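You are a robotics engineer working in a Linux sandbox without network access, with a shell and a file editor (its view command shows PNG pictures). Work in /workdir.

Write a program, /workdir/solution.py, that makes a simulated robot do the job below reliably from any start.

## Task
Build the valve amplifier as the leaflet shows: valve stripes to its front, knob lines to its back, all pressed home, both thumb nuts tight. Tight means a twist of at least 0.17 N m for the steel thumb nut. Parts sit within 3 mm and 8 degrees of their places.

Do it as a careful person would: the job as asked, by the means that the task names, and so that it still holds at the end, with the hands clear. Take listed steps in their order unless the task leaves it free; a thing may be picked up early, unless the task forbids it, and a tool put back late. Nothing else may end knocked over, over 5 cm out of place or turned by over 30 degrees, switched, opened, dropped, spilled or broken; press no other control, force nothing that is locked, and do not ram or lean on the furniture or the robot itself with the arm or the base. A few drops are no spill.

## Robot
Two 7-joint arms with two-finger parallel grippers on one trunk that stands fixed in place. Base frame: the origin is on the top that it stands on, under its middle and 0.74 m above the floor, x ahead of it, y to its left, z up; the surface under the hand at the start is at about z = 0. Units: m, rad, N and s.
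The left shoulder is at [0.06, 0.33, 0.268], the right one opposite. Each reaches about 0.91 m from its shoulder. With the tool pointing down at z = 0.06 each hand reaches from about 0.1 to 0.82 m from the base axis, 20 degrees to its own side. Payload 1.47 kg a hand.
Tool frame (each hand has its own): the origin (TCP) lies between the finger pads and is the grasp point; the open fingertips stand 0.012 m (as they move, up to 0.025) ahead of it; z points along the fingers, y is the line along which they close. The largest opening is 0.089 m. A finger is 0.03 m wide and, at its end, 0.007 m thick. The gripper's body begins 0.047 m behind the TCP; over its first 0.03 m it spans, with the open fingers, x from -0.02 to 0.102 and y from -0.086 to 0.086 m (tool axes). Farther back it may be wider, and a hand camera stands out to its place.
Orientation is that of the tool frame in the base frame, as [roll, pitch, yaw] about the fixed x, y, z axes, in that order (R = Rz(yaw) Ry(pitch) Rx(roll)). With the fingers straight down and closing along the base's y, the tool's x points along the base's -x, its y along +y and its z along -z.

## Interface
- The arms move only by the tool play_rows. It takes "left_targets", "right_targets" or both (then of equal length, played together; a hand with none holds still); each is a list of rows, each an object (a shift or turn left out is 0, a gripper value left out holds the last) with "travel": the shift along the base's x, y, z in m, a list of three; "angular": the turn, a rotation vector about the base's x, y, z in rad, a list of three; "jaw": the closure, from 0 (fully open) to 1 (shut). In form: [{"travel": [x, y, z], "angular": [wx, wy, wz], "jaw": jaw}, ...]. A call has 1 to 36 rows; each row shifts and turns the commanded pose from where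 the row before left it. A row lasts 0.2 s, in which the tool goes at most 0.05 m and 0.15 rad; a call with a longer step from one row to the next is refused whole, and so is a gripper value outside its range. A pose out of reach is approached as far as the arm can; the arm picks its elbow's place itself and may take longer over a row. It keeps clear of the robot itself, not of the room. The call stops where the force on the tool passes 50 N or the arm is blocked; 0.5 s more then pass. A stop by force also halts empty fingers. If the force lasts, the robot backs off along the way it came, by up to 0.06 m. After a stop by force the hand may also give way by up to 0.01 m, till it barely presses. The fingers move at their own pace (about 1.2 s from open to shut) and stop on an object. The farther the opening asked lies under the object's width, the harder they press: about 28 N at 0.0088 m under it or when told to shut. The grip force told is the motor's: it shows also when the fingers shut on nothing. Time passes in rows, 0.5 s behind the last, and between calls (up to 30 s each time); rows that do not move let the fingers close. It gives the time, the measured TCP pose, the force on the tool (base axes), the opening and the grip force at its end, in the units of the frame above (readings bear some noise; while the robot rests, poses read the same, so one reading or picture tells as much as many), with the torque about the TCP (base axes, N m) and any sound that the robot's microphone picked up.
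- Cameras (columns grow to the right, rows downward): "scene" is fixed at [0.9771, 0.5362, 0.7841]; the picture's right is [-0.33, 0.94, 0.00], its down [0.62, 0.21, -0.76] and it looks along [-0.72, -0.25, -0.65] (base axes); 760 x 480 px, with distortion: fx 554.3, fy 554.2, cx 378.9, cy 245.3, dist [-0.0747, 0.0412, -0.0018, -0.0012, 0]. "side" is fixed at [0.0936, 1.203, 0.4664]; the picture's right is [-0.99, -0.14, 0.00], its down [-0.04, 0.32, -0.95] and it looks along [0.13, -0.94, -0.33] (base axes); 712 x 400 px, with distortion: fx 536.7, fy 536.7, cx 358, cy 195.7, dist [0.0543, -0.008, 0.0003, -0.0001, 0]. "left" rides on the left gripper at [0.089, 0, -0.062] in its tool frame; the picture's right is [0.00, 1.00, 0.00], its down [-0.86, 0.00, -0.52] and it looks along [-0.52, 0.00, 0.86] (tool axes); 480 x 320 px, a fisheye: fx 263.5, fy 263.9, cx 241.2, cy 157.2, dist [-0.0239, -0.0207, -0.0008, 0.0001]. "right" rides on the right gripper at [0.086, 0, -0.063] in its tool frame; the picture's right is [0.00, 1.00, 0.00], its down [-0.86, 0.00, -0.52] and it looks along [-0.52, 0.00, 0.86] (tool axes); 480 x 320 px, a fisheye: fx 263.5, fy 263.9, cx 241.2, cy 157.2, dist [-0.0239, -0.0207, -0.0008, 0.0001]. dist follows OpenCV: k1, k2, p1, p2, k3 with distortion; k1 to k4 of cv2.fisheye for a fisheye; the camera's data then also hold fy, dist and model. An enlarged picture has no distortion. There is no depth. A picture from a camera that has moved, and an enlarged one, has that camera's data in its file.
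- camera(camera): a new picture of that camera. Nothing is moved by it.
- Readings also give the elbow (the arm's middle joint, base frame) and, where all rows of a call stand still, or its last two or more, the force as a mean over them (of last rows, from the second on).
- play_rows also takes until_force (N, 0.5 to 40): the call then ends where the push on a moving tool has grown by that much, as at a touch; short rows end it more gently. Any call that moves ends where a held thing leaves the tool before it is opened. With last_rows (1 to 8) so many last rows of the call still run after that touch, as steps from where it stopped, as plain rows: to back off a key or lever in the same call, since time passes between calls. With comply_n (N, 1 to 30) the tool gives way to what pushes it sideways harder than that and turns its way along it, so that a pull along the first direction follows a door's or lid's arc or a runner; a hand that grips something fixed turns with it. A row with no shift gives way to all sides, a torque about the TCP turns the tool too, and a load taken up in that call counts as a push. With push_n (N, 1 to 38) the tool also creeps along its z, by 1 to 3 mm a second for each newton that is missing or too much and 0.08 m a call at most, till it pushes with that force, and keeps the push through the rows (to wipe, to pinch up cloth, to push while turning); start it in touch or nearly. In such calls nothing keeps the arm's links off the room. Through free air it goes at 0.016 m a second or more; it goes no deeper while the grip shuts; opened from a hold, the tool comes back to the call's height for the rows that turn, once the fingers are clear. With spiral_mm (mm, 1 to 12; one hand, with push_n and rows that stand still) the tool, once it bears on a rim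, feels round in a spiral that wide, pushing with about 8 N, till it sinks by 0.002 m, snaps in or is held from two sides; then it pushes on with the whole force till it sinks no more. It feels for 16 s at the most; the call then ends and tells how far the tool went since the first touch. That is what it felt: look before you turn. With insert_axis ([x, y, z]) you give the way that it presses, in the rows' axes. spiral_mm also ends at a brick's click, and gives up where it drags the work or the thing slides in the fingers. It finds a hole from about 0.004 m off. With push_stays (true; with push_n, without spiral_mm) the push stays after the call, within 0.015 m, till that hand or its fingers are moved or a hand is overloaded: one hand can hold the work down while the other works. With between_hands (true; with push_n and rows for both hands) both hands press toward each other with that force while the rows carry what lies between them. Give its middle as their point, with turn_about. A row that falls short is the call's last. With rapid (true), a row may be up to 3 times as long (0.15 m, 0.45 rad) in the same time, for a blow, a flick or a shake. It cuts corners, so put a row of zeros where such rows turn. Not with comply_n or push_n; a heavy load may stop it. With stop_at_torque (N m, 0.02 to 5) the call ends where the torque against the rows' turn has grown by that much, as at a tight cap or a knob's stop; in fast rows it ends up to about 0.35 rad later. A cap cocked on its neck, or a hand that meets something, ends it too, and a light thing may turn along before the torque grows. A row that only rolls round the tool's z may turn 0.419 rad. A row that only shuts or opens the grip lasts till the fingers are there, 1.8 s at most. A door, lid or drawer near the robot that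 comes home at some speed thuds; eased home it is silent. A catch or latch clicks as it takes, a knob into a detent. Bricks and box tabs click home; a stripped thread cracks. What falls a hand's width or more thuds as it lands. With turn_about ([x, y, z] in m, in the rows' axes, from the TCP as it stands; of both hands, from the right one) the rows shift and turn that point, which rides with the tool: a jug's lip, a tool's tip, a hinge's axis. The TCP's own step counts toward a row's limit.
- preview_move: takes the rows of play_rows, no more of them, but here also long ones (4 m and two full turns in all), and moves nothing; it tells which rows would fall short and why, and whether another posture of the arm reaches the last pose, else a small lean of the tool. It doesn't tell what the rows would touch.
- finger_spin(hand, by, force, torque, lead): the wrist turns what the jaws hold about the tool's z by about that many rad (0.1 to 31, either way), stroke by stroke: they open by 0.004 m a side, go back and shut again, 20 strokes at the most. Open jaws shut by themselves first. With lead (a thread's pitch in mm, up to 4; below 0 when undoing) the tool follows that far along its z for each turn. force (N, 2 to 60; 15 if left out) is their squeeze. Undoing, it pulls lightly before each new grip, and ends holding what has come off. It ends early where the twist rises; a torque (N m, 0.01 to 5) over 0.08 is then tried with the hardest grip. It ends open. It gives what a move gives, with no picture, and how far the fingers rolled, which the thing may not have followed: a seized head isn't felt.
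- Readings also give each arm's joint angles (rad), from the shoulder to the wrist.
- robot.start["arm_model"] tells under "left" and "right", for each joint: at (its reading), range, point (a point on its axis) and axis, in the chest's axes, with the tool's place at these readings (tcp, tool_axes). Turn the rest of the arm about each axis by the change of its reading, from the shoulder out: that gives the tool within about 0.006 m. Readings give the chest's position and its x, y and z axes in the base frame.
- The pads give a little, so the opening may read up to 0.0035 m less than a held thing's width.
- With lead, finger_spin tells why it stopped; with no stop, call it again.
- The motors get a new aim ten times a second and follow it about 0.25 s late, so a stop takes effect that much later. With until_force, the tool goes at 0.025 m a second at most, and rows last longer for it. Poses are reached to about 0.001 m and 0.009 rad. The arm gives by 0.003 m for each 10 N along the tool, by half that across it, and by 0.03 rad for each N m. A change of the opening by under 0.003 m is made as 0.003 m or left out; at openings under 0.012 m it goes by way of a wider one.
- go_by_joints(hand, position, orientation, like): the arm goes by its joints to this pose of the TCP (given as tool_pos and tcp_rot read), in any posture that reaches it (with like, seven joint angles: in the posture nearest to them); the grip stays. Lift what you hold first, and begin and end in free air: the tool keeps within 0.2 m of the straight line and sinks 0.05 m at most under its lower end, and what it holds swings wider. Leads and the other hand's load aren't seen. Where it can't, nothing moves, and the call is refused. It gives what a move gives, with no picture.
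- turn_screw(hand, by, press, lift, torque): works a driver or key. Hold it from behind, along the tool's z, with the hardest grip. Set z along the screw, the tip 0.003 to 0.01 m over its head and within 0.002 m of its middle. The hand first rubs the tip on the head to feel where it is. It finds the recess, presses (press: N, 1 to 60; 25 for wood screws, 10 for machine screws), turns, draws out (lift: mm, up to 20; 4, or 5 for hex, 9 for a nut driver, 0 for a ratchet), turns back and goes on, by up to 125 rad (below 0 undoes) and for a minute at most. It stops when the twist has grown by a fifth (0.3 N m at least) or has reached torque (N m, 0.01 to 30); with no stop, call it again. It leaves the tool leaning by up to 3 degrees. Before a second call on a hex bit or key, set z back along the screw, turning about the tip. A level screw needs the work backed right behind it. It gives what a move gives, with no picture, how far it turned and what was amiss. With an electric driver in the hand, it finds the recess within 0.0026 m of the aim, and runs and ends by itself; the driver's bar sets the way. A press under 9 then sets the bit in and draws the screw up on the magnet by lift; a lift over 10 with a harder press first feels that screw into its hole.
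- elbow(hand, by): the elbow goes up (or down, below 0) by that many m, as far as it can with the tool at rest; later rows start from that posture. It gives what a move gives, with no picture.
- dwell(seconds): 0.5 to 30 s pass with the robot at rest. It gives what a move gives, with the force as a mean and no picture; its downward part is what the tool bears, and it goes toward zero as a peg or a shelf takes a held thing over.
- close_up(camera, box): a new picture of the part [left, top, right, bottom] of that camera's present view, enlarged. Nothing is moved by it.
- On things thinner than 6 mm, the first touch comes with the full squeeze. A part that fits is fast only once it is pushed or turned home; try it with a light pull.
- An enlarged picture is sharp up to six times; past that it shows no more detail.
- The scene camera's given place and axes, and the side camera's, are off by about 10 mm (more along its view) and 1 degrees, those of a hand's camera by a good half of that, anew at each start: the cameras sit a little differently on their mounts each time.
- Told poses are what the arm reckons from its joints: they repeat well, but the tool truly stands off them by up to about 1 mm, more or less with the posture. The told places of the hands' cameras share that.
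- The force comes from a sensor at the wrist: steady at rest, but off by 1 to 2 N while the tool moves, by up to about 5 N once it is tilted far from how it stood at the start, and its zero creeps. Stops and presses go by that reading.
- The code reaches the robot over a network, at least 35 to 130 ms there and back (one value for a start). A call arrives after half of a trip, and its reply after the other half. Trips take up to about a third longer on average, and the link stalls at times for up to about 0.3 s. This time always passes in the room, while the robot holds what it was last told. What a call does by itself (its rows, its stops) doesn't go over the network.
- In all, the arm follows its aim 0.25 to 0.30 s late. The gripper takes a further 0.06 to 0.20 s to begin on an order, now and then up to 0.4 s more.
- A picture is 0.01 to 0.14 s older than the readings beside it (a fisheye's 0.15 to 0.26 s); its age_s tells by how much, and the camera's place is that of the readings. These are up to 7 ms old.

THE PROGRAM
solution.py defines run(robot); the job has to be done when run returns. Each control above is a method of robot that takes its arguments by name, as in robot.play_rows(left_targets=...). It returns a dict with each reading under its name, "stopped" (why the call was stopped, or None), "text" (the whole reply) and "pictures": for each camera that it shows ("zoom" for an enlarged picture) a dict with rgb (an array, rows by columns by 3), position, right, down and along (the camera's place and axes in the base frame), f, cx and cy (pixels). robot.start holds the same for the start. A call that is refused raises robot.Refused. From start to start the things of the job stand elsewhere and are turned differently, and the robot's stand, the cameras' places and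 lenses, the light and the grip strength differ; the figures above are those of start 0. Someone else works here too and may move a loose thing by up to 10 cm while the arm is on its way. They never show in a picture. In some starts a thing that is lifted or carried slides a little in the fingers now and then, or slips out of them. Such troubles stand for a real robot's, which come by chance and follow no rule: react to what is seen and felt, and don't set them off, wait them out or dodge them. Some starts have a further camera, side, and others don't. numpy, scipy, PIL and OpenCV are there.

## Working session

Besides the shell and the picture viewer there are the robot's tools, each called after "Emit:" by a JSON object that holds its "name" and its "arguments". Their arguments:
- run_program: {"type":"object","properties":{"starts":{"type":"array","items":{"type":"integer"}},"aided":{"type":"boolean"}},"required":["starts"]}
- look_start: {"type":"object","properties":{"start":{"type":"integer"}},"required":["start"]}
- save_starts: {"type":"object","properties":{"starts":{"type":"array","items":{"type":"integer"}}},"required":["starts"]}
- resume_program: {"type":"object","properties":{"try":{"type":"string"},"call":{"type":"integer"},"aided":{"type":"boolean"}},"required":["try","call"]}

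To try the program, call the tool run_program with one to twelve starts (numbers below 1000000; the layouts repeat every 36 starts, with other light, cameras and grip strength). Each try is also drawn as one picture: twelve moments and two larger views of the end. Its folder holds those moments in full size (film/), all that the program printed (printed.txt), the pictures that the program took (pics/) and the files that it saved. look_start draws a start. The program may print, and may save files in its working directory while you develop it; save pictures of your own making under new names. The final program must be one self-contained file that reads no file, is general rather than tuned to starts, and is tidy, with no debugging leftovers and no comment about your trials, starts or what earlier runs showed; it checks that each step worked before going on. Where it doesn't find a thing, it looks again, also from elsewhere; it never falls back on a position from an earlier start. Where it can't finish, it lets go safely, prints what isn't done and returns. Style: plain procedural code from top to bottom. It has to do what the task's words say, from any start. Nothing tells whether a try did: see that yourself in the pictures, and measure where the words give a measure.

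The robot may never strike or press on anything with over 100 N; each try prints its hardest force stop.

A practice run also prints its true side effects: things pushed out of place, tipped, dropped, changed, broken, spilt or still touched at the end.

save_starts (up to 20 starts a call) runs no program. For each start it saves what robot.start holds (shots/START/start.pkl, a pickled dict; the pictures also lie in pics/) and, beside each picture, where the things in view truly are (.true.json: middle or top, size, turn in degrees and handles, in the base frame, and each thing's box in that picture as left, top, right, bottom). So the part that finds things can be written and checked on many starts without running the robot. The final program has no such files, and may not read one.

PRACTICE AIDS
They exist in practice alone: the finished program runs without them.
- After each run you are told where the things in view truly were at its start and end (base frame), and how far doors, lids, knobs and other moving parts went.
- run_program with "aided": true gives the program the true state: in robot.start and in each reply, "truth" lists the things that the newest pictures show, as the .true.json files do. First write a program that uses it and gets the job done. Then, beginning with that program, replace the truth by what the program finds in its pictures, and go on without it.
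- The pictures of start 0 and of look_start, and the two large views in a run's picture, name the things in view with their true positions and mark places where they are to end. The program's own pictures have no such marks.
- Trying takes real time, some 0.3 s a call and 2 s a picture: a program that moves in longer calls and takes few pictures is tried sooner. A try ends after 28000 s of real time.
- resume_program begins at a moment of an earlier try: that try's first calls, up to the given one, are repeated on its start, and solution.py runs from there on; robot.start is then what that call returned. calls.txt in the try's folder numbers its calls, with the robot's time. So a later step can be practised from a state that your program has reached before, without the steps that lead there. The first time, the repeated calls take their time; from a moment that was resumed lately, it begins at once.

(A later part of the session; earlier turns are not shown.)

View /workdir/v/a.png

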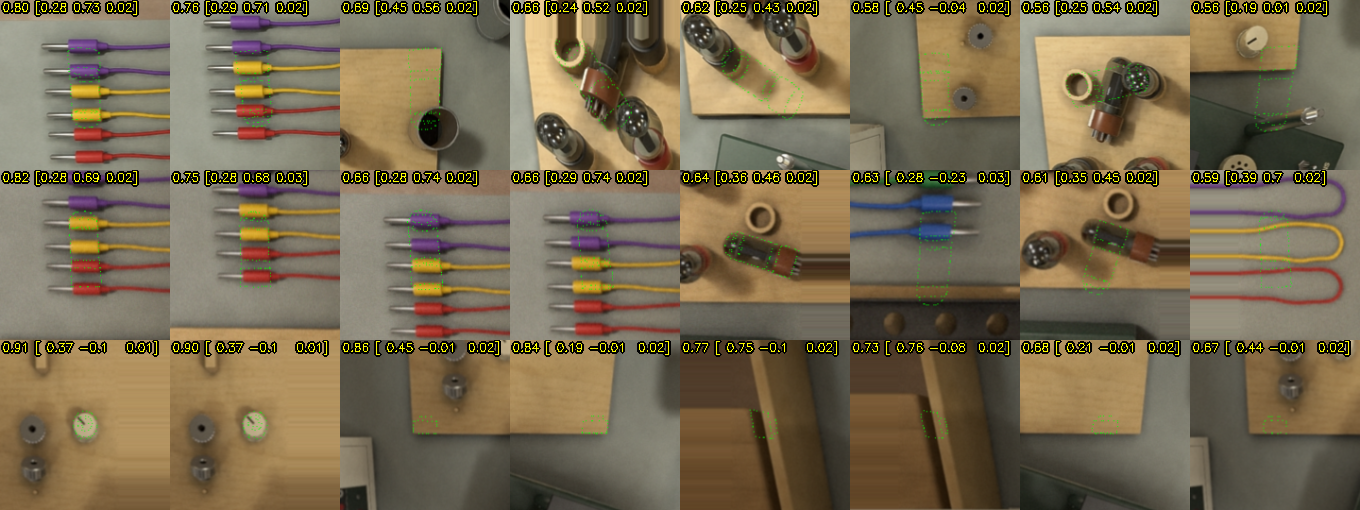

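```bash
cd /workdir; ls; wc -l src/*; cat src/a_core.py
```

```text
ba.py
base.py
data.py
ev.py
feat.py
l1.py
l10.py
l11.py
l12.py
l13.py
l14.py
l15.py
l16.py
l2.py
l3.py
l4.py
l5.py
l6.py
l7.py
l8.py
l9.py
learn.py
mont.py
off.py
p.sh
pics
prep.py
runs
shots
solution.py
src
start0
t1.py
tab.py
trims.pkl
v
  503 src/a_core.py
  159 src/aided.py
  297 src/b_vision.py
  111 src/c_shapes.py
  135 src/d_find.py
   35 src/dev.py
   58 src/models.py
   42 src/probe1.py
 1340 total
"""Builds the valve amplifier in the leaflet's order, guided by the hand cameras and by touch."""
from types import SimpleNamespace

import cv2
import numpy as np
from scipy.optimize import least_squares
from scipy.spatial.transform import Rotation

HANDS = ("left", "right")
UP = np.array([0.0, 0.0, 1.0])
OPEN = 0.0889
CAMERA_TILT = 0.544

# The chassis frame lies on the table under the middle socket, x along the sockets, y to the back.
# A part's frame lies in the middle of its foot, z along its axis, and ends parallel to the chassis.
DECK = 0.052
SOCKET_TOP = 0.065
SOCKETS = (-0.104, -0.052, 0.0, 0.052, 0.104)
FRONT_ROW = -0.062
DIALS = (-0.105, -0.052, 0.001)
PILOT = 0.078
POSTS = (-0.145, 0.145)
POST_TOP = 0.169
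TRANSFORMERS = (((-0.107, 0.046, DECK), (-0.033, 0.095, 0.105)), ((0.024, 0.046, DECK), (0.112, 0.095, 0.105)))
BOARD = 0.009
LEAFLET_SLOPE = 1.1

# height, radius: outer size; width: between the fingers; grip: the TCP's height over the foot;
# entry: how far over its seat the part first meets the chassis.
PARTS = {
    "knob": dict(height=0.018, radius=0.0135, width=0.0215, grip=0.029, entry=0.012),
    "cap": dict(height=0.018, radius=0.0105, width=0.0207, grip=0.0275, entry=0.010),
    "short": dict(height=0.074, radius=0.016, width=0.0281, grip=0.064, entry=0.013),
    "tall": dict(height=0.090, radius=0.016, width=0.0293, grip=0.078, entry=0.013),
    "fat": dict(height=0.096, radius=0.019, width=0.037, grip=0.078, entry=0.013),
    "shield": dict(height=0.066, radius=0.0195, width=0.0384, grip=0.054, entry=0.076),
    "guard": dict(height=0.012, radius=0.022, width=0.0441, grip=0.019, entry=0.015),
    "nut": dict(height=0.017, radius=0.0125, width=0.0246, grip=0.029, entry=0.006),
}
VALVES = ("short", "tall", "fat")

STEPS = (
    ("GAIN knob", "knob", (DIALS[0], FRONT_ROW, 0.055)),
    ("TONE knob", "knob", (DIALS[1], FRONT_ROW, 0.055)),
    ("VOLUME knob", "knob", (DIALS[2], FRONT_ROW, 0.055)),
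    ("lamp cap", "cap", (PILOT, FRONT_ROW, 0.055)),
    ("first short valve", "short", (SOCKETS[0], 0.0, 0.053)),
    ("second short valve", "short", (SOCKETS[1], 0.0, 0.053)),
    ("first shield", "shield", (SOCKETS[0], 0.0, DECK)),
    ("second shield", "shield", (SOCKETS[1], 0.0, DECK)),
    ("first tall valve", "tall", (SOCKETS[2], 0.0, 0.053)),
    ("second tall valve", "tall", (SOCKETS[3], 0.0, 0.053)),
    ("fat valve", "fat", (SOCKETS[4], 0.0, 0.053)),
    ("valve guard", "guard", (0.0, 0.0, 0.155)),
    ("left thumb nut", "nut", (POSTS[0], 0.0, 0.164)),
    ("right thumb nut", "nut", (POSTS[1], 0.0, 0.164)),
)

S = SimpleNamespace()


class Setback(Exception):
    """A step did not go as planned and has to be begun again."""


# ---------------------------------------------------------------- geometry

def wrap(angle):
    return (angle + np.pi) % (2 * np.pi) - np.pi


def turn(vector):
    return Rotation.from_rotvec(vector).as_matrix()


def unit(v):
    return v / (np.linalg.norm(v, axis=-1, keepdims=True) + 1e-12)


def heading(v):
    return np.arctan2(v[1], v[0])


def compass(angle):
    return np.array([np.cos(angle), np.sin(angle), 0.0])


def orient(psi, lean=0.0):
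    """Tool axes with the fingers down and the camera toward psi; a lean above 0 lifts the camera."""
    return turn(UP * psi) @ np.diag([1.0, -1.0, -1.0]) @ turn([0.0, lean, 0.0])


def thing(kind, p, R, **more):
    return dict(kind=kind, p=np.array(p, float), R=np.array(R, float), **more)


def place_of(frame, local):
    return frame["p"] + np.asarray(local) @ frame["R"].T


def local(frame, points):
    return (points - frame["p"]) @ frame["R"]


def middle(part):
    return place_of(part, UP * PARTS[part["kind"]]["height"] / 2) if part["kind"] in PARTS else part["p"]


def apart(a, b):
    return np.linalg.norm((a - b)[..., :2], axis=-1)


# ---------------------------------------------------------------- the arms

def begin(robot):
    S.robot, S.now = robot, robot.start
    S.arms = robot.start["arm_model"]
    S.chest = np.array(robot.start["chest position"])
    S.shoulder = {h: S.chest + S.arms[h]["point"][0] for h in HANDS}
    S.aim = {h: tool(h) for h in HANDS}
    S.lens, S.mount, S.trim = {}, {}, {}
    for hand in HANDS:
        picture = robot.start["pictures"][hand]
        p, R = tool(hand)
        S.lens[hand] = picture
        S.mount[hand] = ((picture["position"] - p) @ R, R.T @ axes_of(picture))
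        S.trim[hand] = np.zeros(6)
    S.calibrated, S.parked = set(), set()
    S.chassis = S.leaflet = None
    S.loose, S.fitted = [], []
    S.held = {h: None for h in HANDS}


def act(control, **arguments):
    try:
        reply = getattr(S.robot, control)(**arguments)
    except S.robot.Refused as refusal:
        raise Setback(f"{control} was refused: {refusal}")
    if "left_tool_pos" in reply:
        S.now = reply
    return reply


def tool(hand):
    return (np.array(S.now[hand + "_tool_pos"]),
            Rotation.from_euler("xyz", S.now[hand + "_tcp_rot"]).as_matrix())


def opening(hand):
    return S.now[hand + "_gripper_width"]


def side(hand):
    return 1.0 if hand == "left" else -1.0


def other(hand):
    return HANDS[1 - HANDS.index(hand)]


def bearing(hand, p):
    return heading(p - S.shoulder[hand])


def wrist_turn(hand, p, psi):
    return wrap(psi - bearing(hand, p))


def attitude(hand):
    """The present heading, counted on as the wrist is wound, and the present lean."""
    p, R = S.aim[hand]
    wound = bearing(hand, p) + side(hand) * S.now[hand + "_joint angles"][6]
    psi = heading(R[:, 1]) + np.pi / 2
    return wound + wrap(psi - wound), np.arctan2(R[:, 2] @ compass(psi), -R[2, 2])


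def forward(hand, q):
    arm = S.arms[hand]
    R, shift, axes, points = np.eye(3), S.chest, [], []
    for axis, point, change in zip(np.array(arm["axis"]), np.array(arm["point"]), q - arm["at"]):
        axes.append(R @ axis)
        points.append(R @ point + shift)
        joint = turn(axis * change)
        shift, R = shift + R @ (point - joint @ point), R @ joint
    p = R @ arm["tcp"] + shift
    return p, R @ np.array(arm["tool_axes"]).T, np.vstack([np.cross(axes, p - points).T, np.transpose(axes)])


def posture(hand, p, psi, lean):
    """Joint angles for a pose with the elbow up, and whether they reach it."""
    q = np.array([-side(hand) * bearing(hand, p), 0, 0, 1.5, 0, 1.5, side(hand) * wrist_turn(hand, p, psi)])
    low, high = np.array(S.arms[hand]["range"]).T
    goal = orient(psi, lean)
    for _ in range(40):
        at, R, jacobian = forward(hand, q)
        miss = np.r_[p - at, Rotation.from_matrix(goal @ R.T).as_rotvec()]
        if np.linalg.norm(miss) < 1e-3:
            return q, True
        jacobian[:, 2] *= 0.2
        step = jacobian.T @ np.linalg.solve(jacobian @ jacobian.T + 1e-4 * np.eye(6), miss) * [1, 1, 0.2, 1, 1, 1, 1]
        q = np.clip(q + step * min(1.0, 0.4 / abs(step).max()), low + 0.05, high - 0.05)
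    return q, False


def play(hand, rows, **options):
    """Plays rows and keeps track of the commanded pose."""
    p, R = S.aim[hand]
    for row in rows:
        p, R = p + row.get("travel", 0.0), turn(row.get("angular", np.zeros(3))) @ R
    reply = act("play_rows", **{hand + "_targets": rows}, **options)
    at, axes = tool(hand)
    astray = np.linalg.norm(at - p) > 0.0025 or Rotation.from_matrix(axes @ R.T).magnitude() > 0.02
    S.aim[hand] = (at, axes) if reply["stopped"] or astray or "push_n" in options else (p, R)
    return reply


def closure(width):
    return float(np.clip(1 - width / OPEN, 0, 1))


def set_fingers(hand, width):
    return play(hand, [{"jaw": closure(width)}])


def rest(hand, rows=2):
    return play(hand, [{}] * rows)


def poses_between(hand, start, goals, pace):
    """Poses, one a row, from start through the goals (p, psi, lean), easing in and out of each leg."""
    p0, psi0, lean0 = start
    poses = []
    for p, psi, lean in goals:
        psi = bearing(hand, p) + wrist_turn(hand, p, psi)
        span = max(np.linalg.norm(p - p0) / pace, np.hypot(psi - psi0, lean - lean0) / 0.14)
        count = int(np.ceil(span + min(span, 1.0)))
        steps = np.minimum(np.minimum(np.arange(count) + 1, count - np.arange(count)), 2)
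        for s in np.cumsum(steps) / max(steps.sum(), 1):
            poses.append((p0 + s * (p - p0), psi0 + s * (psi - psi0), lean0 + s * (lean - lean0)))
        p0, psi0, lean0 = p, psi, lean
    return poses


def rows_through(hand, poses):
    p0, R0 = S.aim[hand]
    rows = []
    for p, psi, lean in poses:
        R = orient(psi, lean)
        angular = Rotation.from_matrix(R @ R0.T).as_rotvec()
        parts = int(max(np.linalg.norm(p - p0) / 0.0499, np.linalg.norm(angular) / 0.1499)) + 1
        rows += [{"travel": ((p - p0) / parts).tolist(), "angular": (angular / parts).tolist()}] * parts
        p0, R0 = p, R
    return rows


def move(hand, goals, pace=0.045, width=None, settle=True):
    """Moves along straight legs and makes sure of the arrival."""
    S.parked.discard(hand)
    p, psi, lean = goals[-1]
    for _ in range(2):
        rows = rows_through(hand, poses_between(hand, (S.aim[hand][0], *attitude(hand)), goals, pace))
        rows += [{}] * (2 if settle or not rows else 0)
        if width is not None:
            rows[0] = dict(rows[0], jaw=closure(width))
        for first in range(0, len(rows), 36):
            reply = play(hand, rows[first:first + 36])
            if reply["stopped"] or "out of reach" in reply["text"]:
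                raise Setback(f"the {hand} hand could not go on: {reply['stopped'] or 'out of reach'}")
        at, R = tool(hand)
        if np.linalg.norm(at - p) < 0.003 and Rotation.from_matrix(R @ orient(psi, lean).T).magnitude() < 0.03:
            return
        goals = goals[-1:]
    raise Setback(f"the {hand} hand fell short")


def rise(hand, height, pace=0.045):
    p = S.aim[hand][0]
    if p[2] < height - 0.001:
        move(hand, [(np.r_[p[:2], height], *attitude(hand))], pace, settle=False)


def feel_along(hand, shift, force=3.0, step=0.002):
    """Moves until it touches something; tells whether it did."""
    count = int(np.clip(np.ceil(np.linalg.norm(shift) / step), 1, 36))
    return bool(play(hand, [{"travel": (shift / count).tolist()}] * count, until_force=force)["stopped"])


def swing(hand, p, psi, lean=0.0):
    """Goes high above the table by the joints, which also sets the elbow upright."""
    rise(hand, 0.3)
    act("go_by_joints", hand=hand, position=[float(v) for v in p], like=posture(hand, p, psi, lean)[0].tolist(),
        orientation=Rotation.from_matrix(orient(psi, lean)).as_euler("xyz").tolist())
    S.aim[hand] = tool(hand)
    S.parked.discard(hand)


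def park(hand):
    if hand not in S.parked:
        azimuth = side(hand) * 1.45
        swing(hand, S.shoulder[hand] + 0.4 * compass(azimuth) + 0.06 * UP, azimuth)
        S.parked.add(hand)


def take_turn(hand):
    """Only one arm is over the work at a time."""
    park(other(hand))


# ---------------------------------------------------------------- keeping clear

def hand_boxes(width):
    """The gripper as boxes (low and high corners) in the tool frame, for y above 0."""
    tip = fingertip(width)
    w = width / 2
    knuckle = np.interp(width, [0, 0.029, 0.049, OPEN], [0.050, 0.065, 0.073, 0.086])
    return np.array([
        [[-0.016, w, tip - 0.040], [0.016, w + 0.007, tip]],
        [[-0.009, w, tip - 0.045], [0.009, w + 0.014, tip - 0.009]],
        [[-0.015, w, tip - 0.065], [0.015, w + 0.021, tip - 0.040]],
        [[-0.009, 0, tip - 0.090], [0.009, (w + 0.021 + knuckle) / 2, tip - 0.050]],
        [[-0.009, 0, tip - 0.110], [0.009, knuckle, tip - 0.058]],
        [[-0.026, 0, -0.100], [0.028, 0.052, -0.042]],
        [[-0.038, 0, -0.200], [0.038, 0.054, -0.090]],
        [[-0.055, 0, -0.300], [0.055, 0.060, -0.160]],
        [[-0.056, 0, -0.125], [0.000, 0.018, -0.075]],
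        [[0.070, 0, -0.105], [0.110, 0.016, -0.060]],
        [[0.030, 0, -0.125], [0.090, 0.008, -0.085]]])


def finger_boxes(width):
    boxes = hand_boxes(width)[:4]
    return np.vstack([boxes, np.sort(boxes * [1, -1, 1], axis=1)])


def fingertip(width):
    return np.interp(width, [0, 0.03, 0.05, 0.07, OPEN], [0.025, 0.0245, 0.0225, 0.0185, 0.012])


def block(low, high, step=0.006):
    """Points on the top and sides of a box."""
    axes = [np.linspace(a, b, int((b - a) / step) + 2) for a, b in zip(low, high)]
    points = np.stack(np.meshgrid(*axes), -1).reshape(-1, 3)
    return points[(points == high).any(1) | (points[:, :2] == low[:2]).any(1)]


def column(x, y, radius, low, high, step=0.006):
    """Points on an upright cylinder."""
    around = np.linspace(0, 2 * np.pi, max(8, int(7 * radius / step)), endpoint=False)
    rings = [(radius, z) for z in np.linspace(low, high, int((high - low) / step) + 2)]
    rings += [(r, z) for r in np.arange(0, radius, 1.5 * step) for z in (low, high)]
    return np.vstack([np.c_[x + r * np.cos(around), y + r * np.sin(around), around * 0 + z] for r, z in rings])


def build_hulls():
    hulls = {kind: column(0, 0, part["radius"], 0, part["height"]) for kind, part in PARTS.items()}
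    hulls["guard"] = np.vstack([block([-0.16, -0.022, 0], [0.16, 0.022, 0.003]),
                                block([-0.125, -0.022, 0], [0.125, 0.022, 0.012])])
    hulls["chassis"] = np.vstack(
        [block([-0.16, -0.095, 0], [0.16, 0.095, DECK], 0.008),
         column(0.13, FRONT_ROW, 0.012, DECK, 0.078), column(PILOT, FRONT_ROW, 0.005, DECK, 0.065)]
        + [block(*box) for box in TRANSFORMERS]
        + [column(x, 0, 0.017, DECK, SOCKET_TOP) for x in SOCKETS]
        + [column(x, FRONT_ROW, 0.003, DECK, 0.066) for x in DIALS]
        + [column(x, 0, 0.006, DECK, 0.155, 0.004) for x in POSTS]
        + [column(x, 0, 0.003, 0.155, POST_TOP, 0.004) for x in POSTS])
    hulls["leaflet"] = block([-0.21, 0, -0.001], [0.21, 0.297, 0], 0.01)
    hulls["shoulder"] = np.vstack([column(0, 0, 0.062, 0, 0.17, 0.01), column(0, 0, 0.07, 0.17, 0.34, 0.01)])
    return hulls


HULLS = build_hulls()
BOXES = {kind: np.array([[HULLS[kind].min(0), HULLS[kind].max(0)]]) * [0.9, 0.9, 1] for kind in PARTS}
BOXES["guard"] = np.array([[[-0.16, -0.022, 0], [0.16, 0.022, 0.002]]])
BOXES["leaflet"] = np.array([[[-0.21, 0, -0.17], [0.21, 0.297, -0.003]]])
BOXES["chassis"] = np.array([[[-0.159, -0.094, 0], [0.159, 0.094, 0.049]]] + [list(box) for box in TRANSFORMERS]
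                            + [[[x - 0.006, -0.006, DECK], [x + 0.006, 0.006, 0.154]] for x in POSTS])


def known_things():
    return [t for t in (S.chassis, S.leaflet) if t] + S.loose + [seated(kind, seat) for _, kind, seat in S.fitted]


def obstacles(but=None):
    """Points on everything known to stand on the table."""
    clouds = [place_of(t, HULLS[t["kind"]]) for t in known_things() if t is not but]
    posts = [HULLS["shoulder"] + np.r_[p[:2], 0] for p in (*S.shoulder.values(), S.chest)]
    return np.vstack(clouds + posts).astype(np.float32)


def seated(kind, seat):
    return thing(kind, place_of(S.chassis, seat), S.chassis["R"])


def clearance(cloud, p, psi, lean, width, load=None):
    """The least gap between the cloud and the hand with its load; 0.03 m counts as plenty."""
    R = orient(psi, lean)
    local = (cloud[apart(cloud, p) < (0.2 if abs(lean) < 0.2 else 0.34)] - p) @ R
    local[:, 1] = abs(local[:, 1])
    boxes = hand_boxes(width)
    if load:
        hull = place_of(load, HULLS[load["kind"]])
        boxes = np.r_[boxes, [[hull.min(0), hull.max(0)]]]
    local = local[((local > boxes[:, 0].min(0) - 0.03) & (local < boxes[:, 1].max(0) + 0.03)).all(1)]
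    boxes[:, 0, 1] = np.where(boxes[:, 0, 1] > 0, boxes[:, 0, 1], -1.0)
    beyond = np.maximum(boxes[:, None, 0] - local, local - boxes[:, None, 1])
    gaps = np.linalg.norm(np.maximum(beyond, 0), axis=2) + np.minimum(beyond.max(2), 0)
    return gaps.min(initial=0.03)


def travel(hand, p, psi, lean=0.0, width=None, but=None):
    """Goes up, across and down to a pose, no higher than it takes to clear everything."""
    take_turn(hand)
    load = S.held[hand]
    if load is None and (hand in S.parked or abs(S.now[hand + "_joint angles"][2]) > 0.9):
        swing(hand, np.r_[p[:2], max(p[2], 0.32)], psi, lean)
    cloud = obstacles(but)
    here = S.aim[hand][0]
    now = attitude(hand)
    span = max(opening(hand), width or 0)
    for height in np.arange(min(max(here[2], p[2]), 0.36), 0.37, 0.015):
        start, end = np.r_[here[:2], max(height, here[2])], np.r_[p[:2], max(height, p[2])]
        if here[2] > p[2] + 0.03 and height < here[2] + 0.001:
            end[2] = (here[2] + p[2]) / 2
        poses = poses_between(hand, (start, *now), [(end, psi, lean)], 0.015)
        need = min(0.012, clearance(cloud, start, *now, span, load) - 0.001,
                   clearance(cloud, end, psi, lean, span, load) - 0.001)
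        if all(clearance(cloud, *pose, span, load) >= max(need, 0.004) for pose in poses):
            break
    move(hand, [(start, *now), (end, psi, lean), (p, psi, lean)], width=width)


def strain(hand, p, psi):
    """How awkward an upright pose is for an arm: 0 is easy, 1 is at its limit."""
    out = apart(p, S.shoulder[hand])
    limit = 0.076 + np.sqrt(max(0.652 ** 2 - (p[2] + 0.247 - S.shoulder[hand][2]) ** 2, 0))
    return max(0.0, (out - limit + 0.1) / 0.08, (0.22 - out) / 0.09, (abs(wrist_turn(hand, p, psi)) - 2.4) / 0.5,
               (0.33 - apart(p, S.shoulder[other(hand)])) / 0.08)


# ---------------------------------------------------------------- the hand cameras

def axes_of(picture):
    return np.c_[picture["right"], picture["down"], picture["along"]]


def trimmed(p, R, trim):
    return p + R @ trim[:3], R @ turn(trim[3:])


def camera_at(hand, p, R):
    """The hand's camera, as a picture without pixels, with the tool at this pose."""
    offset, axes = S.mount[hand]
    at, axes = trimmed(p + R @ offset, R @ axes, S.trim[hand])
    lens = S.lens[hand]
    return dict(at=at, axes=axes, f=lens["f"], fy=lens["fy"], cx=lens["cx"], cy=lens["cy"], dist=lens["dist"])


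def project(view, points):
    d = (points - view["at"].astype(points.dtype)) @ view["axes"].astype(points.dtype)
    if view["dist"] is None:
        scale = 1 / np.maximum(d[..., 2], 1e-3)
    else:
        r = np.hypot(d[..., 0], d[..., 1]) + 1e-9
        t = np.arctan2(r, d[..., 2])
        k = [float(v) for v in view["dist"]]
        tt = np.minimum(t * t, 1.7)
        scale = t * (1 + tt * (k[0] + tt * (k[1] + tt * (k[2] + tt * k[3])))) / r
    return np.stack([view["f"] * scale * d[..., 0] + view["cx"], view["fy"] * scale * d[..., 1] + view["cy"]], -1)


def snapshot(hand, box=None):
    """A picture of the hand's camera, or of a part of its view."""
    if box is None:
        picture = act("camera", camera=hand)["pictures"][hand]
    else:
        picture = act("close_up", camera=hand, box=[int(v) for v in box])["pictures"]["zoom"]
    told = (np.array(picture["position"]), axes_of(picture))
    at, axes = trimmed(*told, S.trim[hand])
    R = told[1] @ S.mount[hand][1].T
    frame = dict(p=told[0] - R @ S.mount[hand][0], R=R)
    return dict(at=at, axes=axes, told=told, hand=hand, rgb=picture["rgb"], cache={}, tool=frame,
                screens=[(frame, finger_boxes(opening(hand)))], f=float(picture["f"]),
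                fy=float(picture.get("fy", picture["f"])), cx=float(picture["cx"]), cy=float(picture["cy"]),
                dist=picture["dist"] if box is None else None)


def zoom(hand, points, margin):
    """An enlarged picture that takes in the points and a margin round them."""
    view = camera_at(hand, *tool(hand))
    points = np.atleast_2d(points)
    uv = project(view, points)
    height, width = S.lens[hand]["rgb"].shape[:2]
    pad = view["f"] * margin / np.linalg.norm(points - view["at"], axis=1).min()
    half = np.clip(np.ptp(uv, axis=0).max() / 2 + pad, 36, height / 2 - 1)
    centre = np.clip((uv.min(0) + uv.max(0)) / 2, half, [width - half, height - half])
    return snapshot(hand, np.r_[centre - half, centre + half])


def viewpoint(hand, target, psi, distance, lean=CAMERA_TILT):
    """Where the TCP has to be for the camera to look at the target."""
    R = orient(psi, lean)
    offset, axes = S.mount[hand]
    return target - R @ (axes[:, 2] * distance + offset)
```

```bash
cd /workdir; cat src/b_vision.py
```

```text
# ---------------------------------------------------------------- outlines
# An outline is an array of short strokes, each a point on an edge and a second one just along it.

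def strokes(points, directions):
    return np.stack([points, points + 1e-4 * unit(directions)], -2)


def ring(x, y, z, radius, step=0.0008):
    angles = np.linspace(0, 2 * np.pi, max(10, int(2 * np.pi * radius / step)), endpoint=False)
    out = np.c_[np.cos(angles), np.sin(angles), 0 * angles]
    return strokes(np.array([x, y, z]) + radius * out, np.cross(UP, out))


def line(a, b, step=0.0015):
    a, b = np.array(a), np.array(b)
    count = int(np.linalg.norm(b - a) / step) + 1
    return strokes(a + np.outer((np.arange(count) + 0.5) / count, b - a), b - a)


def frame_lines(x0, x1, y0, y1, z, step=0.0015):
    corners = [(x0, y0, z), (x1, y0, z), (x1, y1, z), (x0, y1, z)]
    return np.vstack([line(corners[k - 1], corners[k], step) for k in range(4)])


def lathe(profile):
    """Points and normals on a grid over a turned surface, given as (z, r) from the foot up."""
    corners = np.array(profile)
    rows = []
    for a, b in zip(corners[:-1], corners[1:]):
        normal = unit(np.array([a[1] - b[1], b[0] - a[0]]))
        rows += [np.r_[point, normal] for point in np.linspace(a, b, int(np.linalg.norm(b - a) / 0.001) + 2)]
    z, r, up, out = np.array(rows).T[..., None, None]
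    angles = np.linspace(0, 2 * np.pi, 72, endpoint=False)
    radial = np.c_[np.cos(angles), np.sin(angles), 0 * angles]
    return r * radial + z * UP, out * radial + up * UP


def silhouette(surface, eye):
    points, normals = surface
    facing = ((eye - points) * normals).sum(-1)
    found = []
    for axis in (0, 1):
        beyond = np.roll(facing, -1, axis)
        crossing = facing * beyond < 0
        crossing[-1] &= axis == 1
        share = (facing[crossing] / (facing - beyond)[crossing])[:, None]
        p, n = (v[crossing] + share * (np.roll(v, -1, axis)[crossing] - v[crossing]) for v in surface)
        found.append(strokes(p, np.cross(n, eye - p)))
    return np.vstack(found)


def outline(kind, eye):
    """The edges of a thing that show from a point, in the thing's own frame."""
    edges = EDGES[kind]
    if kind not in PROFILES:
        return edges
    edges = np.vstack([edges] + [silhouette(surface, eye) for surface in SURFACES[kind]])
    edges = edges[np.hypot(edges[:, 0, 0], edges[:, 0, 1]) > 0.002]
    ray = edges[:, :1] + unit(eye - edges[:, :1]) * np.array([1, 2, 4, 7, 11, 16, 22, 29, 36, 43, 50])[:, None] * 1e-3
    z, r = np.array(PROFILES[kind]).T
    inside = np.hypot(ray[..., 0], ray[..., 1]) < np.interp(ray[..., 2], z, r, 0, 0) - 0.0003
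    return edges[~inside.any(1)]


def in_frame(view, points, border=3):
    uv = project(view, points)
    return ((uv > border) & (uv < np.array(view["rgb"].shape[1::-1]) - 1 - border)).all(-1)


def hidden(view, points):
    """Which points lie behind the view's screens, each a frame with boxes in it."""
    mask = np.zeros(len(points), bool)
    for frame, boxes in view["screens"]:
        start = local(frame, points)
        ray = local(frame, view["at"]) - start + 1e-9
        for low, high in boxes:
            a, b = (low - start) / ray, (high - start) / ray
            mask |= np.maximum(np.minimum(a, b).max(1), 0) < np.minimum(np.maximum(a, b).min(1), 1)
    return mask


def screened(view, but=None):
    """The view with the known things as screens that hide what lies behind them."""
    near = [t for t in known_things() if t is not but
            and (t["kind"] not in TURNED or in_frame(view, middle(t), -0.06 / pixel_size(view, t["p"])))]
    return dict(view, screens=view["screens"] + [(t, BOXES[t["kind"]]) for t in near])


def thinned(view, part, spacing):
    """The part's outline with a stroke every few pixels, in no order."""
    edges = outline(part["kind"], local(part, view["at"]))
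    edges = edges[np.random.default_rng(0).permutation(len(edges))]
    cells = (project(view, place_of(part, edges[:, 0])) // spacing) @ [1, 10000]
    return edges[np.sort(np.unique(cells, return_index=True)[1])]


def visible_edges(view, part):
    edges = thinned(view, part, 4.0)
    edges = edges[in_frame(view, place_of(part, edges[:, 0]))]
    return edges[~hidden(view, place_of(part, edges[:, 0]))]


# ---------------------------------------------------------------- fitting outlines to pictures

def edge_field(view):
    """For each pixel the doubled direction across its edge, as long as the edge is clear (0 to 1)."""
    cache = view["cache"]
    if "field" not in cache:
        image = cv2.GaussianBlur(view["rgb"].astype(np.float32), (0, 0), 1.0)
        gx, gy = cv2.Sobel(image, -1, 1, 0) / 8, cv2.Sobel(image, -1, 0, 1) / 8
        doubled = np.dstack([(gx * gx - gy * gy).sum(2), (2 * gx * gy).sum(2)])
        doubled = cv2.GaussianBlur(doubled, (0, 0), 0.6)
        energy = np.linalg.norm(doubled, axis=2)
        slope = np.sqrt(energy)
        ridge = np.maximum(slope - 0.8 * cv2.GaussianBlur(slope, (0, 0), 3), 0)
        floor = 1.2 * np.quantile(slope, 0.3) + 0.004 * image.mean(2)
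        clarity = ridge / (cv2.dilate(ridge, np.ones((3, 3))) + floor)
        cache["field"] = doubled * (clarity / (energy + 1e-9))[..., None]
    return cache["field"]


def pixels_at(image, uv):
    uv = uv.astype(np.float32)
    return cv2.remap(image, uv[..., 0], uv[..., 1], cv2.INTER_LINEAR, borderMode=cv2.BORDER_REPLICATE)


def in_picture(view, part, edges):
    """Where strokes fall in a picture, and the directions across them."""
    uv = project(view, place_of(part, edges))
    along = unit(uv[:, 1] - uv[:, 0])
    return uv[:, 0], np.c_[-along[:, 1], along[:, 0]]


def responses(view, uv, across, offsets):
    """How clearly an edge runs the way of each stroke, at offsets across it."""
    field = pixels_at(edge_field(view), uv[:, None] + offsets[:, None] * across[:, None])
    doubled = np.c_[across[:, 0] ** 2 - across[:, 1] ** 2, 2 * across[:, 0] * across[:, 1]]
    return np.maximum(3 * (field * doubled[:, None]).sum(2) - 2 * np.linalg.norm(field, axis=2), 0)


def pixel_size(view, p):
    return np.linalg.norm(p - view["at"]) / view["f"]


def refine(scene, spread, reach):
    """Finds the parameters that draw outlines onto edges; scene(x) lists the (view, thing) pairs."""
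    spread = np.array(spread, float)
    x = np.zeros(len(spread))
    for round_ in range(12):
        pairs = scene(x * spread)
        nudged = [scene((x + 1e-3 * e) * spread) for e in np.eye(len(x))]
        if round_ % 4 == 0:
            outlines = [visible_edges(view, part) for view, part in pairs]
        normal, pull = np.eye(len(x)), -x
        for k, ((view, part), edges) in enumerate(zip(pairs, outlines)):
            if len(edges) < 8:
                continue
            uv, across = in_picture(view, part, edges)
            width = np.clip(reach * 0.75 ** round_ / pixel_size(view, part["p"]), 1.3, 20)
            offsets = np.arange(-int(2.5 * width), int(2.5 * width) + 1.0)
            votes = responses(view, uv, across, offsets) ** 2 * np.exp(-0.5 * (offsets / width) ** 2)
            total = votes.sum(1) + 1e-6
            weight = total / (total + 0.4) / (1.5 * width) ** 2
            slopes = np.array([((project(n[k][0], place_of(n[k][1], edges[:, 0])) - uv) * across).sum(1)
                               for n in nudged]) / 1e-3
            normal += (slopes * weight) @ slopes.T
            pull += (slopes * weight) @ (votes @ offsets / total) * 1.3
        x = x + np.linalg.solve(normal, pull)
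    return x * spread


def agreement(view, part):
    """The share of the part's outline that the picture bears out."""
    edges = visible_edges(view, part)
    if len(edges) < 20:
        return 0.0
    uv, across = in_picture(view, part, edges)
    slack = max(1.0, 0.0003 / pixel_size(view, part["p"]))
    return float(responses(view, uv, across, np.linspace(-slack, slack, 5)).max(1).mean())


def shifted(part, shift, rotation=(0, 0, 0)):
    """The part moved, and turned about its middle."""
    R = turn(rotation)
    pivot = middle(part)
    return dict(part, p=pivot + R @ (part["p"] - pivot) + shift, R=R @ part["R"])


def likeness_maps(view, slack):
    """For eight directions: how much more than others it has an edge within slack pixels."""
    cache = view["cache"]
    if slack not in cache:
        field = cv2.GaussianBlur(edge_field(view), (0, 0), 0.8)
        length = np.linalg.norm(field, axis=2)
        disc = cv2.getStructuringElement(cv2.MORPH_ELLIPSE, (2 * slack + 1, 2 * slack + 1))
        maps = np.array([cv2.dilate(np.maximum(2 * field @ compass(a)[:2].astype(np.float32) - length, 0), disc)
                         for a in np.arange(8) * np.pi / 4])
        maps = np.array([cv2.GaussianBlur(m, (0, 0), 0.6 * slack) for m in maps - maps.mean(0)])
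        maps[:, [0, -1]] = maps[:, :, [0, -1]] = 0
        cache[slack] = maps
    return cache[slack]


def sheen_maps(view):
    """For eight directions: where something grey shades across it, as a metal tube does."""
    cache = view["cache"]
    if "sheen" not in cache:
        image = cv2.GaussianBlur(view["rgb"].astype(np.float32), (0, 0), 1.5) + 4
        grey = np.log(image.mean(2))
        gx, gy = cv2.Sobel(grey, -1, 1, 0) / 8, cv2.Sobel(grey, -1, 0, 1) / 8
        neutral = image.min(2) > 0.58 * image.max(2)
        field = np.dstack([gx * gx - gy * gy, 2 * gx * gy]) / (gx * gx + gy * gy + 0.015 ** 2)[..., None]
        maps = np.array([np.where(neutral, field @ compass(a)[:2].astype(np.float32), -0.5)
                         for a in np.arange(8) * np.pi / 4], np.float32)
        maps[:, [0, -1]] = maps[:, :, [0, -1]] = 0
        cache["sheen"] = maps
    return cache["sheen"]


def standout_maps(view):
    """Where the colour differs from that of the wider surroundings; the same for all directions."""
    cache = view["cache"]
    if "standout" not in cache:
        small = cv2.medianBlur(cv2.resize(view["rgb"], None, fx=0.25, fy=0.25, interpolation=cv2.INTER_AREA), 31)
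        ground = cv2.resize(small, view["rgb"].shape[1::-1]).astype(np.float32)
        ratio = np.log((cv2.GaussianBlur(view["rgb"].astype(np.float32), (0, 0), 1.5) + 10) / (ground + 10))
        cache["standout"] = np.tile(np.tanh(3 * np.ptp(ratio, axis=2) + 1.5 * abs(ratio.mean(2))) ** 2, (8, 1, 1))
    return cache["standout"]


def likeness(view, part, edges, shifts, maps):
    """How well the part's strokes lie on what the maps show, after each of the shifts."""
    if len(edges) < 12:
        return np.zeros(len(shifts))
    across = in_picture(view, part, edges)[1]
    height, width = maps.shape[1:]
    direction = np.round(heading(across.T) * 8 / np.pi).astype(int) % 8
    uv = project(view, place_of(part, edges[:, 0]).astype(np.float32) + shifts[:, None].astype(np.float32)) + 0.5
    u, v = np.clip(uv[..., 0], 0, width - 1).astype(int), np.clip(uv[..., 1], 0, height - 1).astype(int)
    return maps.take((direction * height + v) * width + u).mean(1)


def grid(reach, step, axes=np.eye(3)[:2]):
    ticks = np.arange(-reach, reach + step / 2, step)
    return np.stack(np.meshgrid(ticks, ticks), -1).reshape(-1, 2) @ axes


def peaks(scores, places, count, gap):
    """The indices of the best scores whose places lie apart."""
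    scores, found = np.array(scores), []
    while len(found) < count and scores.max(initial=0) > 0:
        found.append(scores.argmax())
        scores[np.linalg.norm(places - places[found[-1]], axis=1) < gap] = 0
    return found


def fit(view, part, spread, reach):
    """Refines a pose; spread tells how far it may be off along and round the base's axes."""
    x = refine(lambda x: [(view, shifted(part, x[:3], x[3:]))], np.maximum(spread, 1e-6), reach)
    part = shifted(part, x[:3], x[3:])
    return dict(part, score=agreement(view, part))


def locate(view, guesses, reach, spread, tries=3, axes=np.eye(3)[:2]):
    """The best fit within reach, along two axes, of any of the guessed poses."""
    step = max(reach / 12, 0.0006)
    shifts = grid(reach, step, axes)
    maps = likeness_maps(view, int(np.clip(round(step / pixel_size(view, guesses[0]["p"])), 2, 8)))
    scores = np.concatenate([likeness(view, guess, visible_edges(view, guess)[:120], shifts, maps) for guess in guesses])
    poses = [(guess, shift) for guess in guesses for shift in shifts]
    places = np.vstack([np.c_[shifts + guess["p"], np.tile(0.02 * guess["R"].ravel(), (len(shifts), 1))]
                        for guess in guesses])
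    fits = [fit(view, shifted(*poses[k]), spread, 1.5 * step) for k in peaks(scores, places, tries, 3 * step)]
    return max(fits, key=lambda part: part["score"], default=dict(guesses[0], score=0.0))


def retrimmed(view, trim):
    at, axes = trimmed(*view["told"], trim)
    return dict(view, at=at, axes=axes)


def solve_trim(sightings, centre):
    """How the camera truly sits on the hand, and where the chassis stands, from its fits in several views."""
    anchors = np.array([[centre + x, y, z] for x in (-0.05, 0.05) for y, z in ((0.01, SOCKET_TOP), (FRONT_ROW, DECK))])
    spread = np.r_[[0.006] * 3, [0.01] * 3, 0.05, 0.05, 0.0005, 0.1, ([0.0004] * 3 + [0.0015] * 3) * len(sightings)]

    def misfit(scaled):
        x = scaled * spread
        points = place_of(shifted(S.chassis, x[6:9], UP * x[9]), anchors)
        gaps = [project(retrimmed(view, x[:6] + wobble), points) - project(view, place_of(seen, anchors))
                for (view, seen), wobble in zip(sightings, x[10:].reshape(-1, 6))]
        return np.r_[np.ravel(gaps) / 0.4, scaled]

    x = least_squares(misfit, np.zeros(len(spread))).x * spread
    return x[:6], shifted(S.chassis, x[6:9] * [1, 1, 0], UP * x[9])
```

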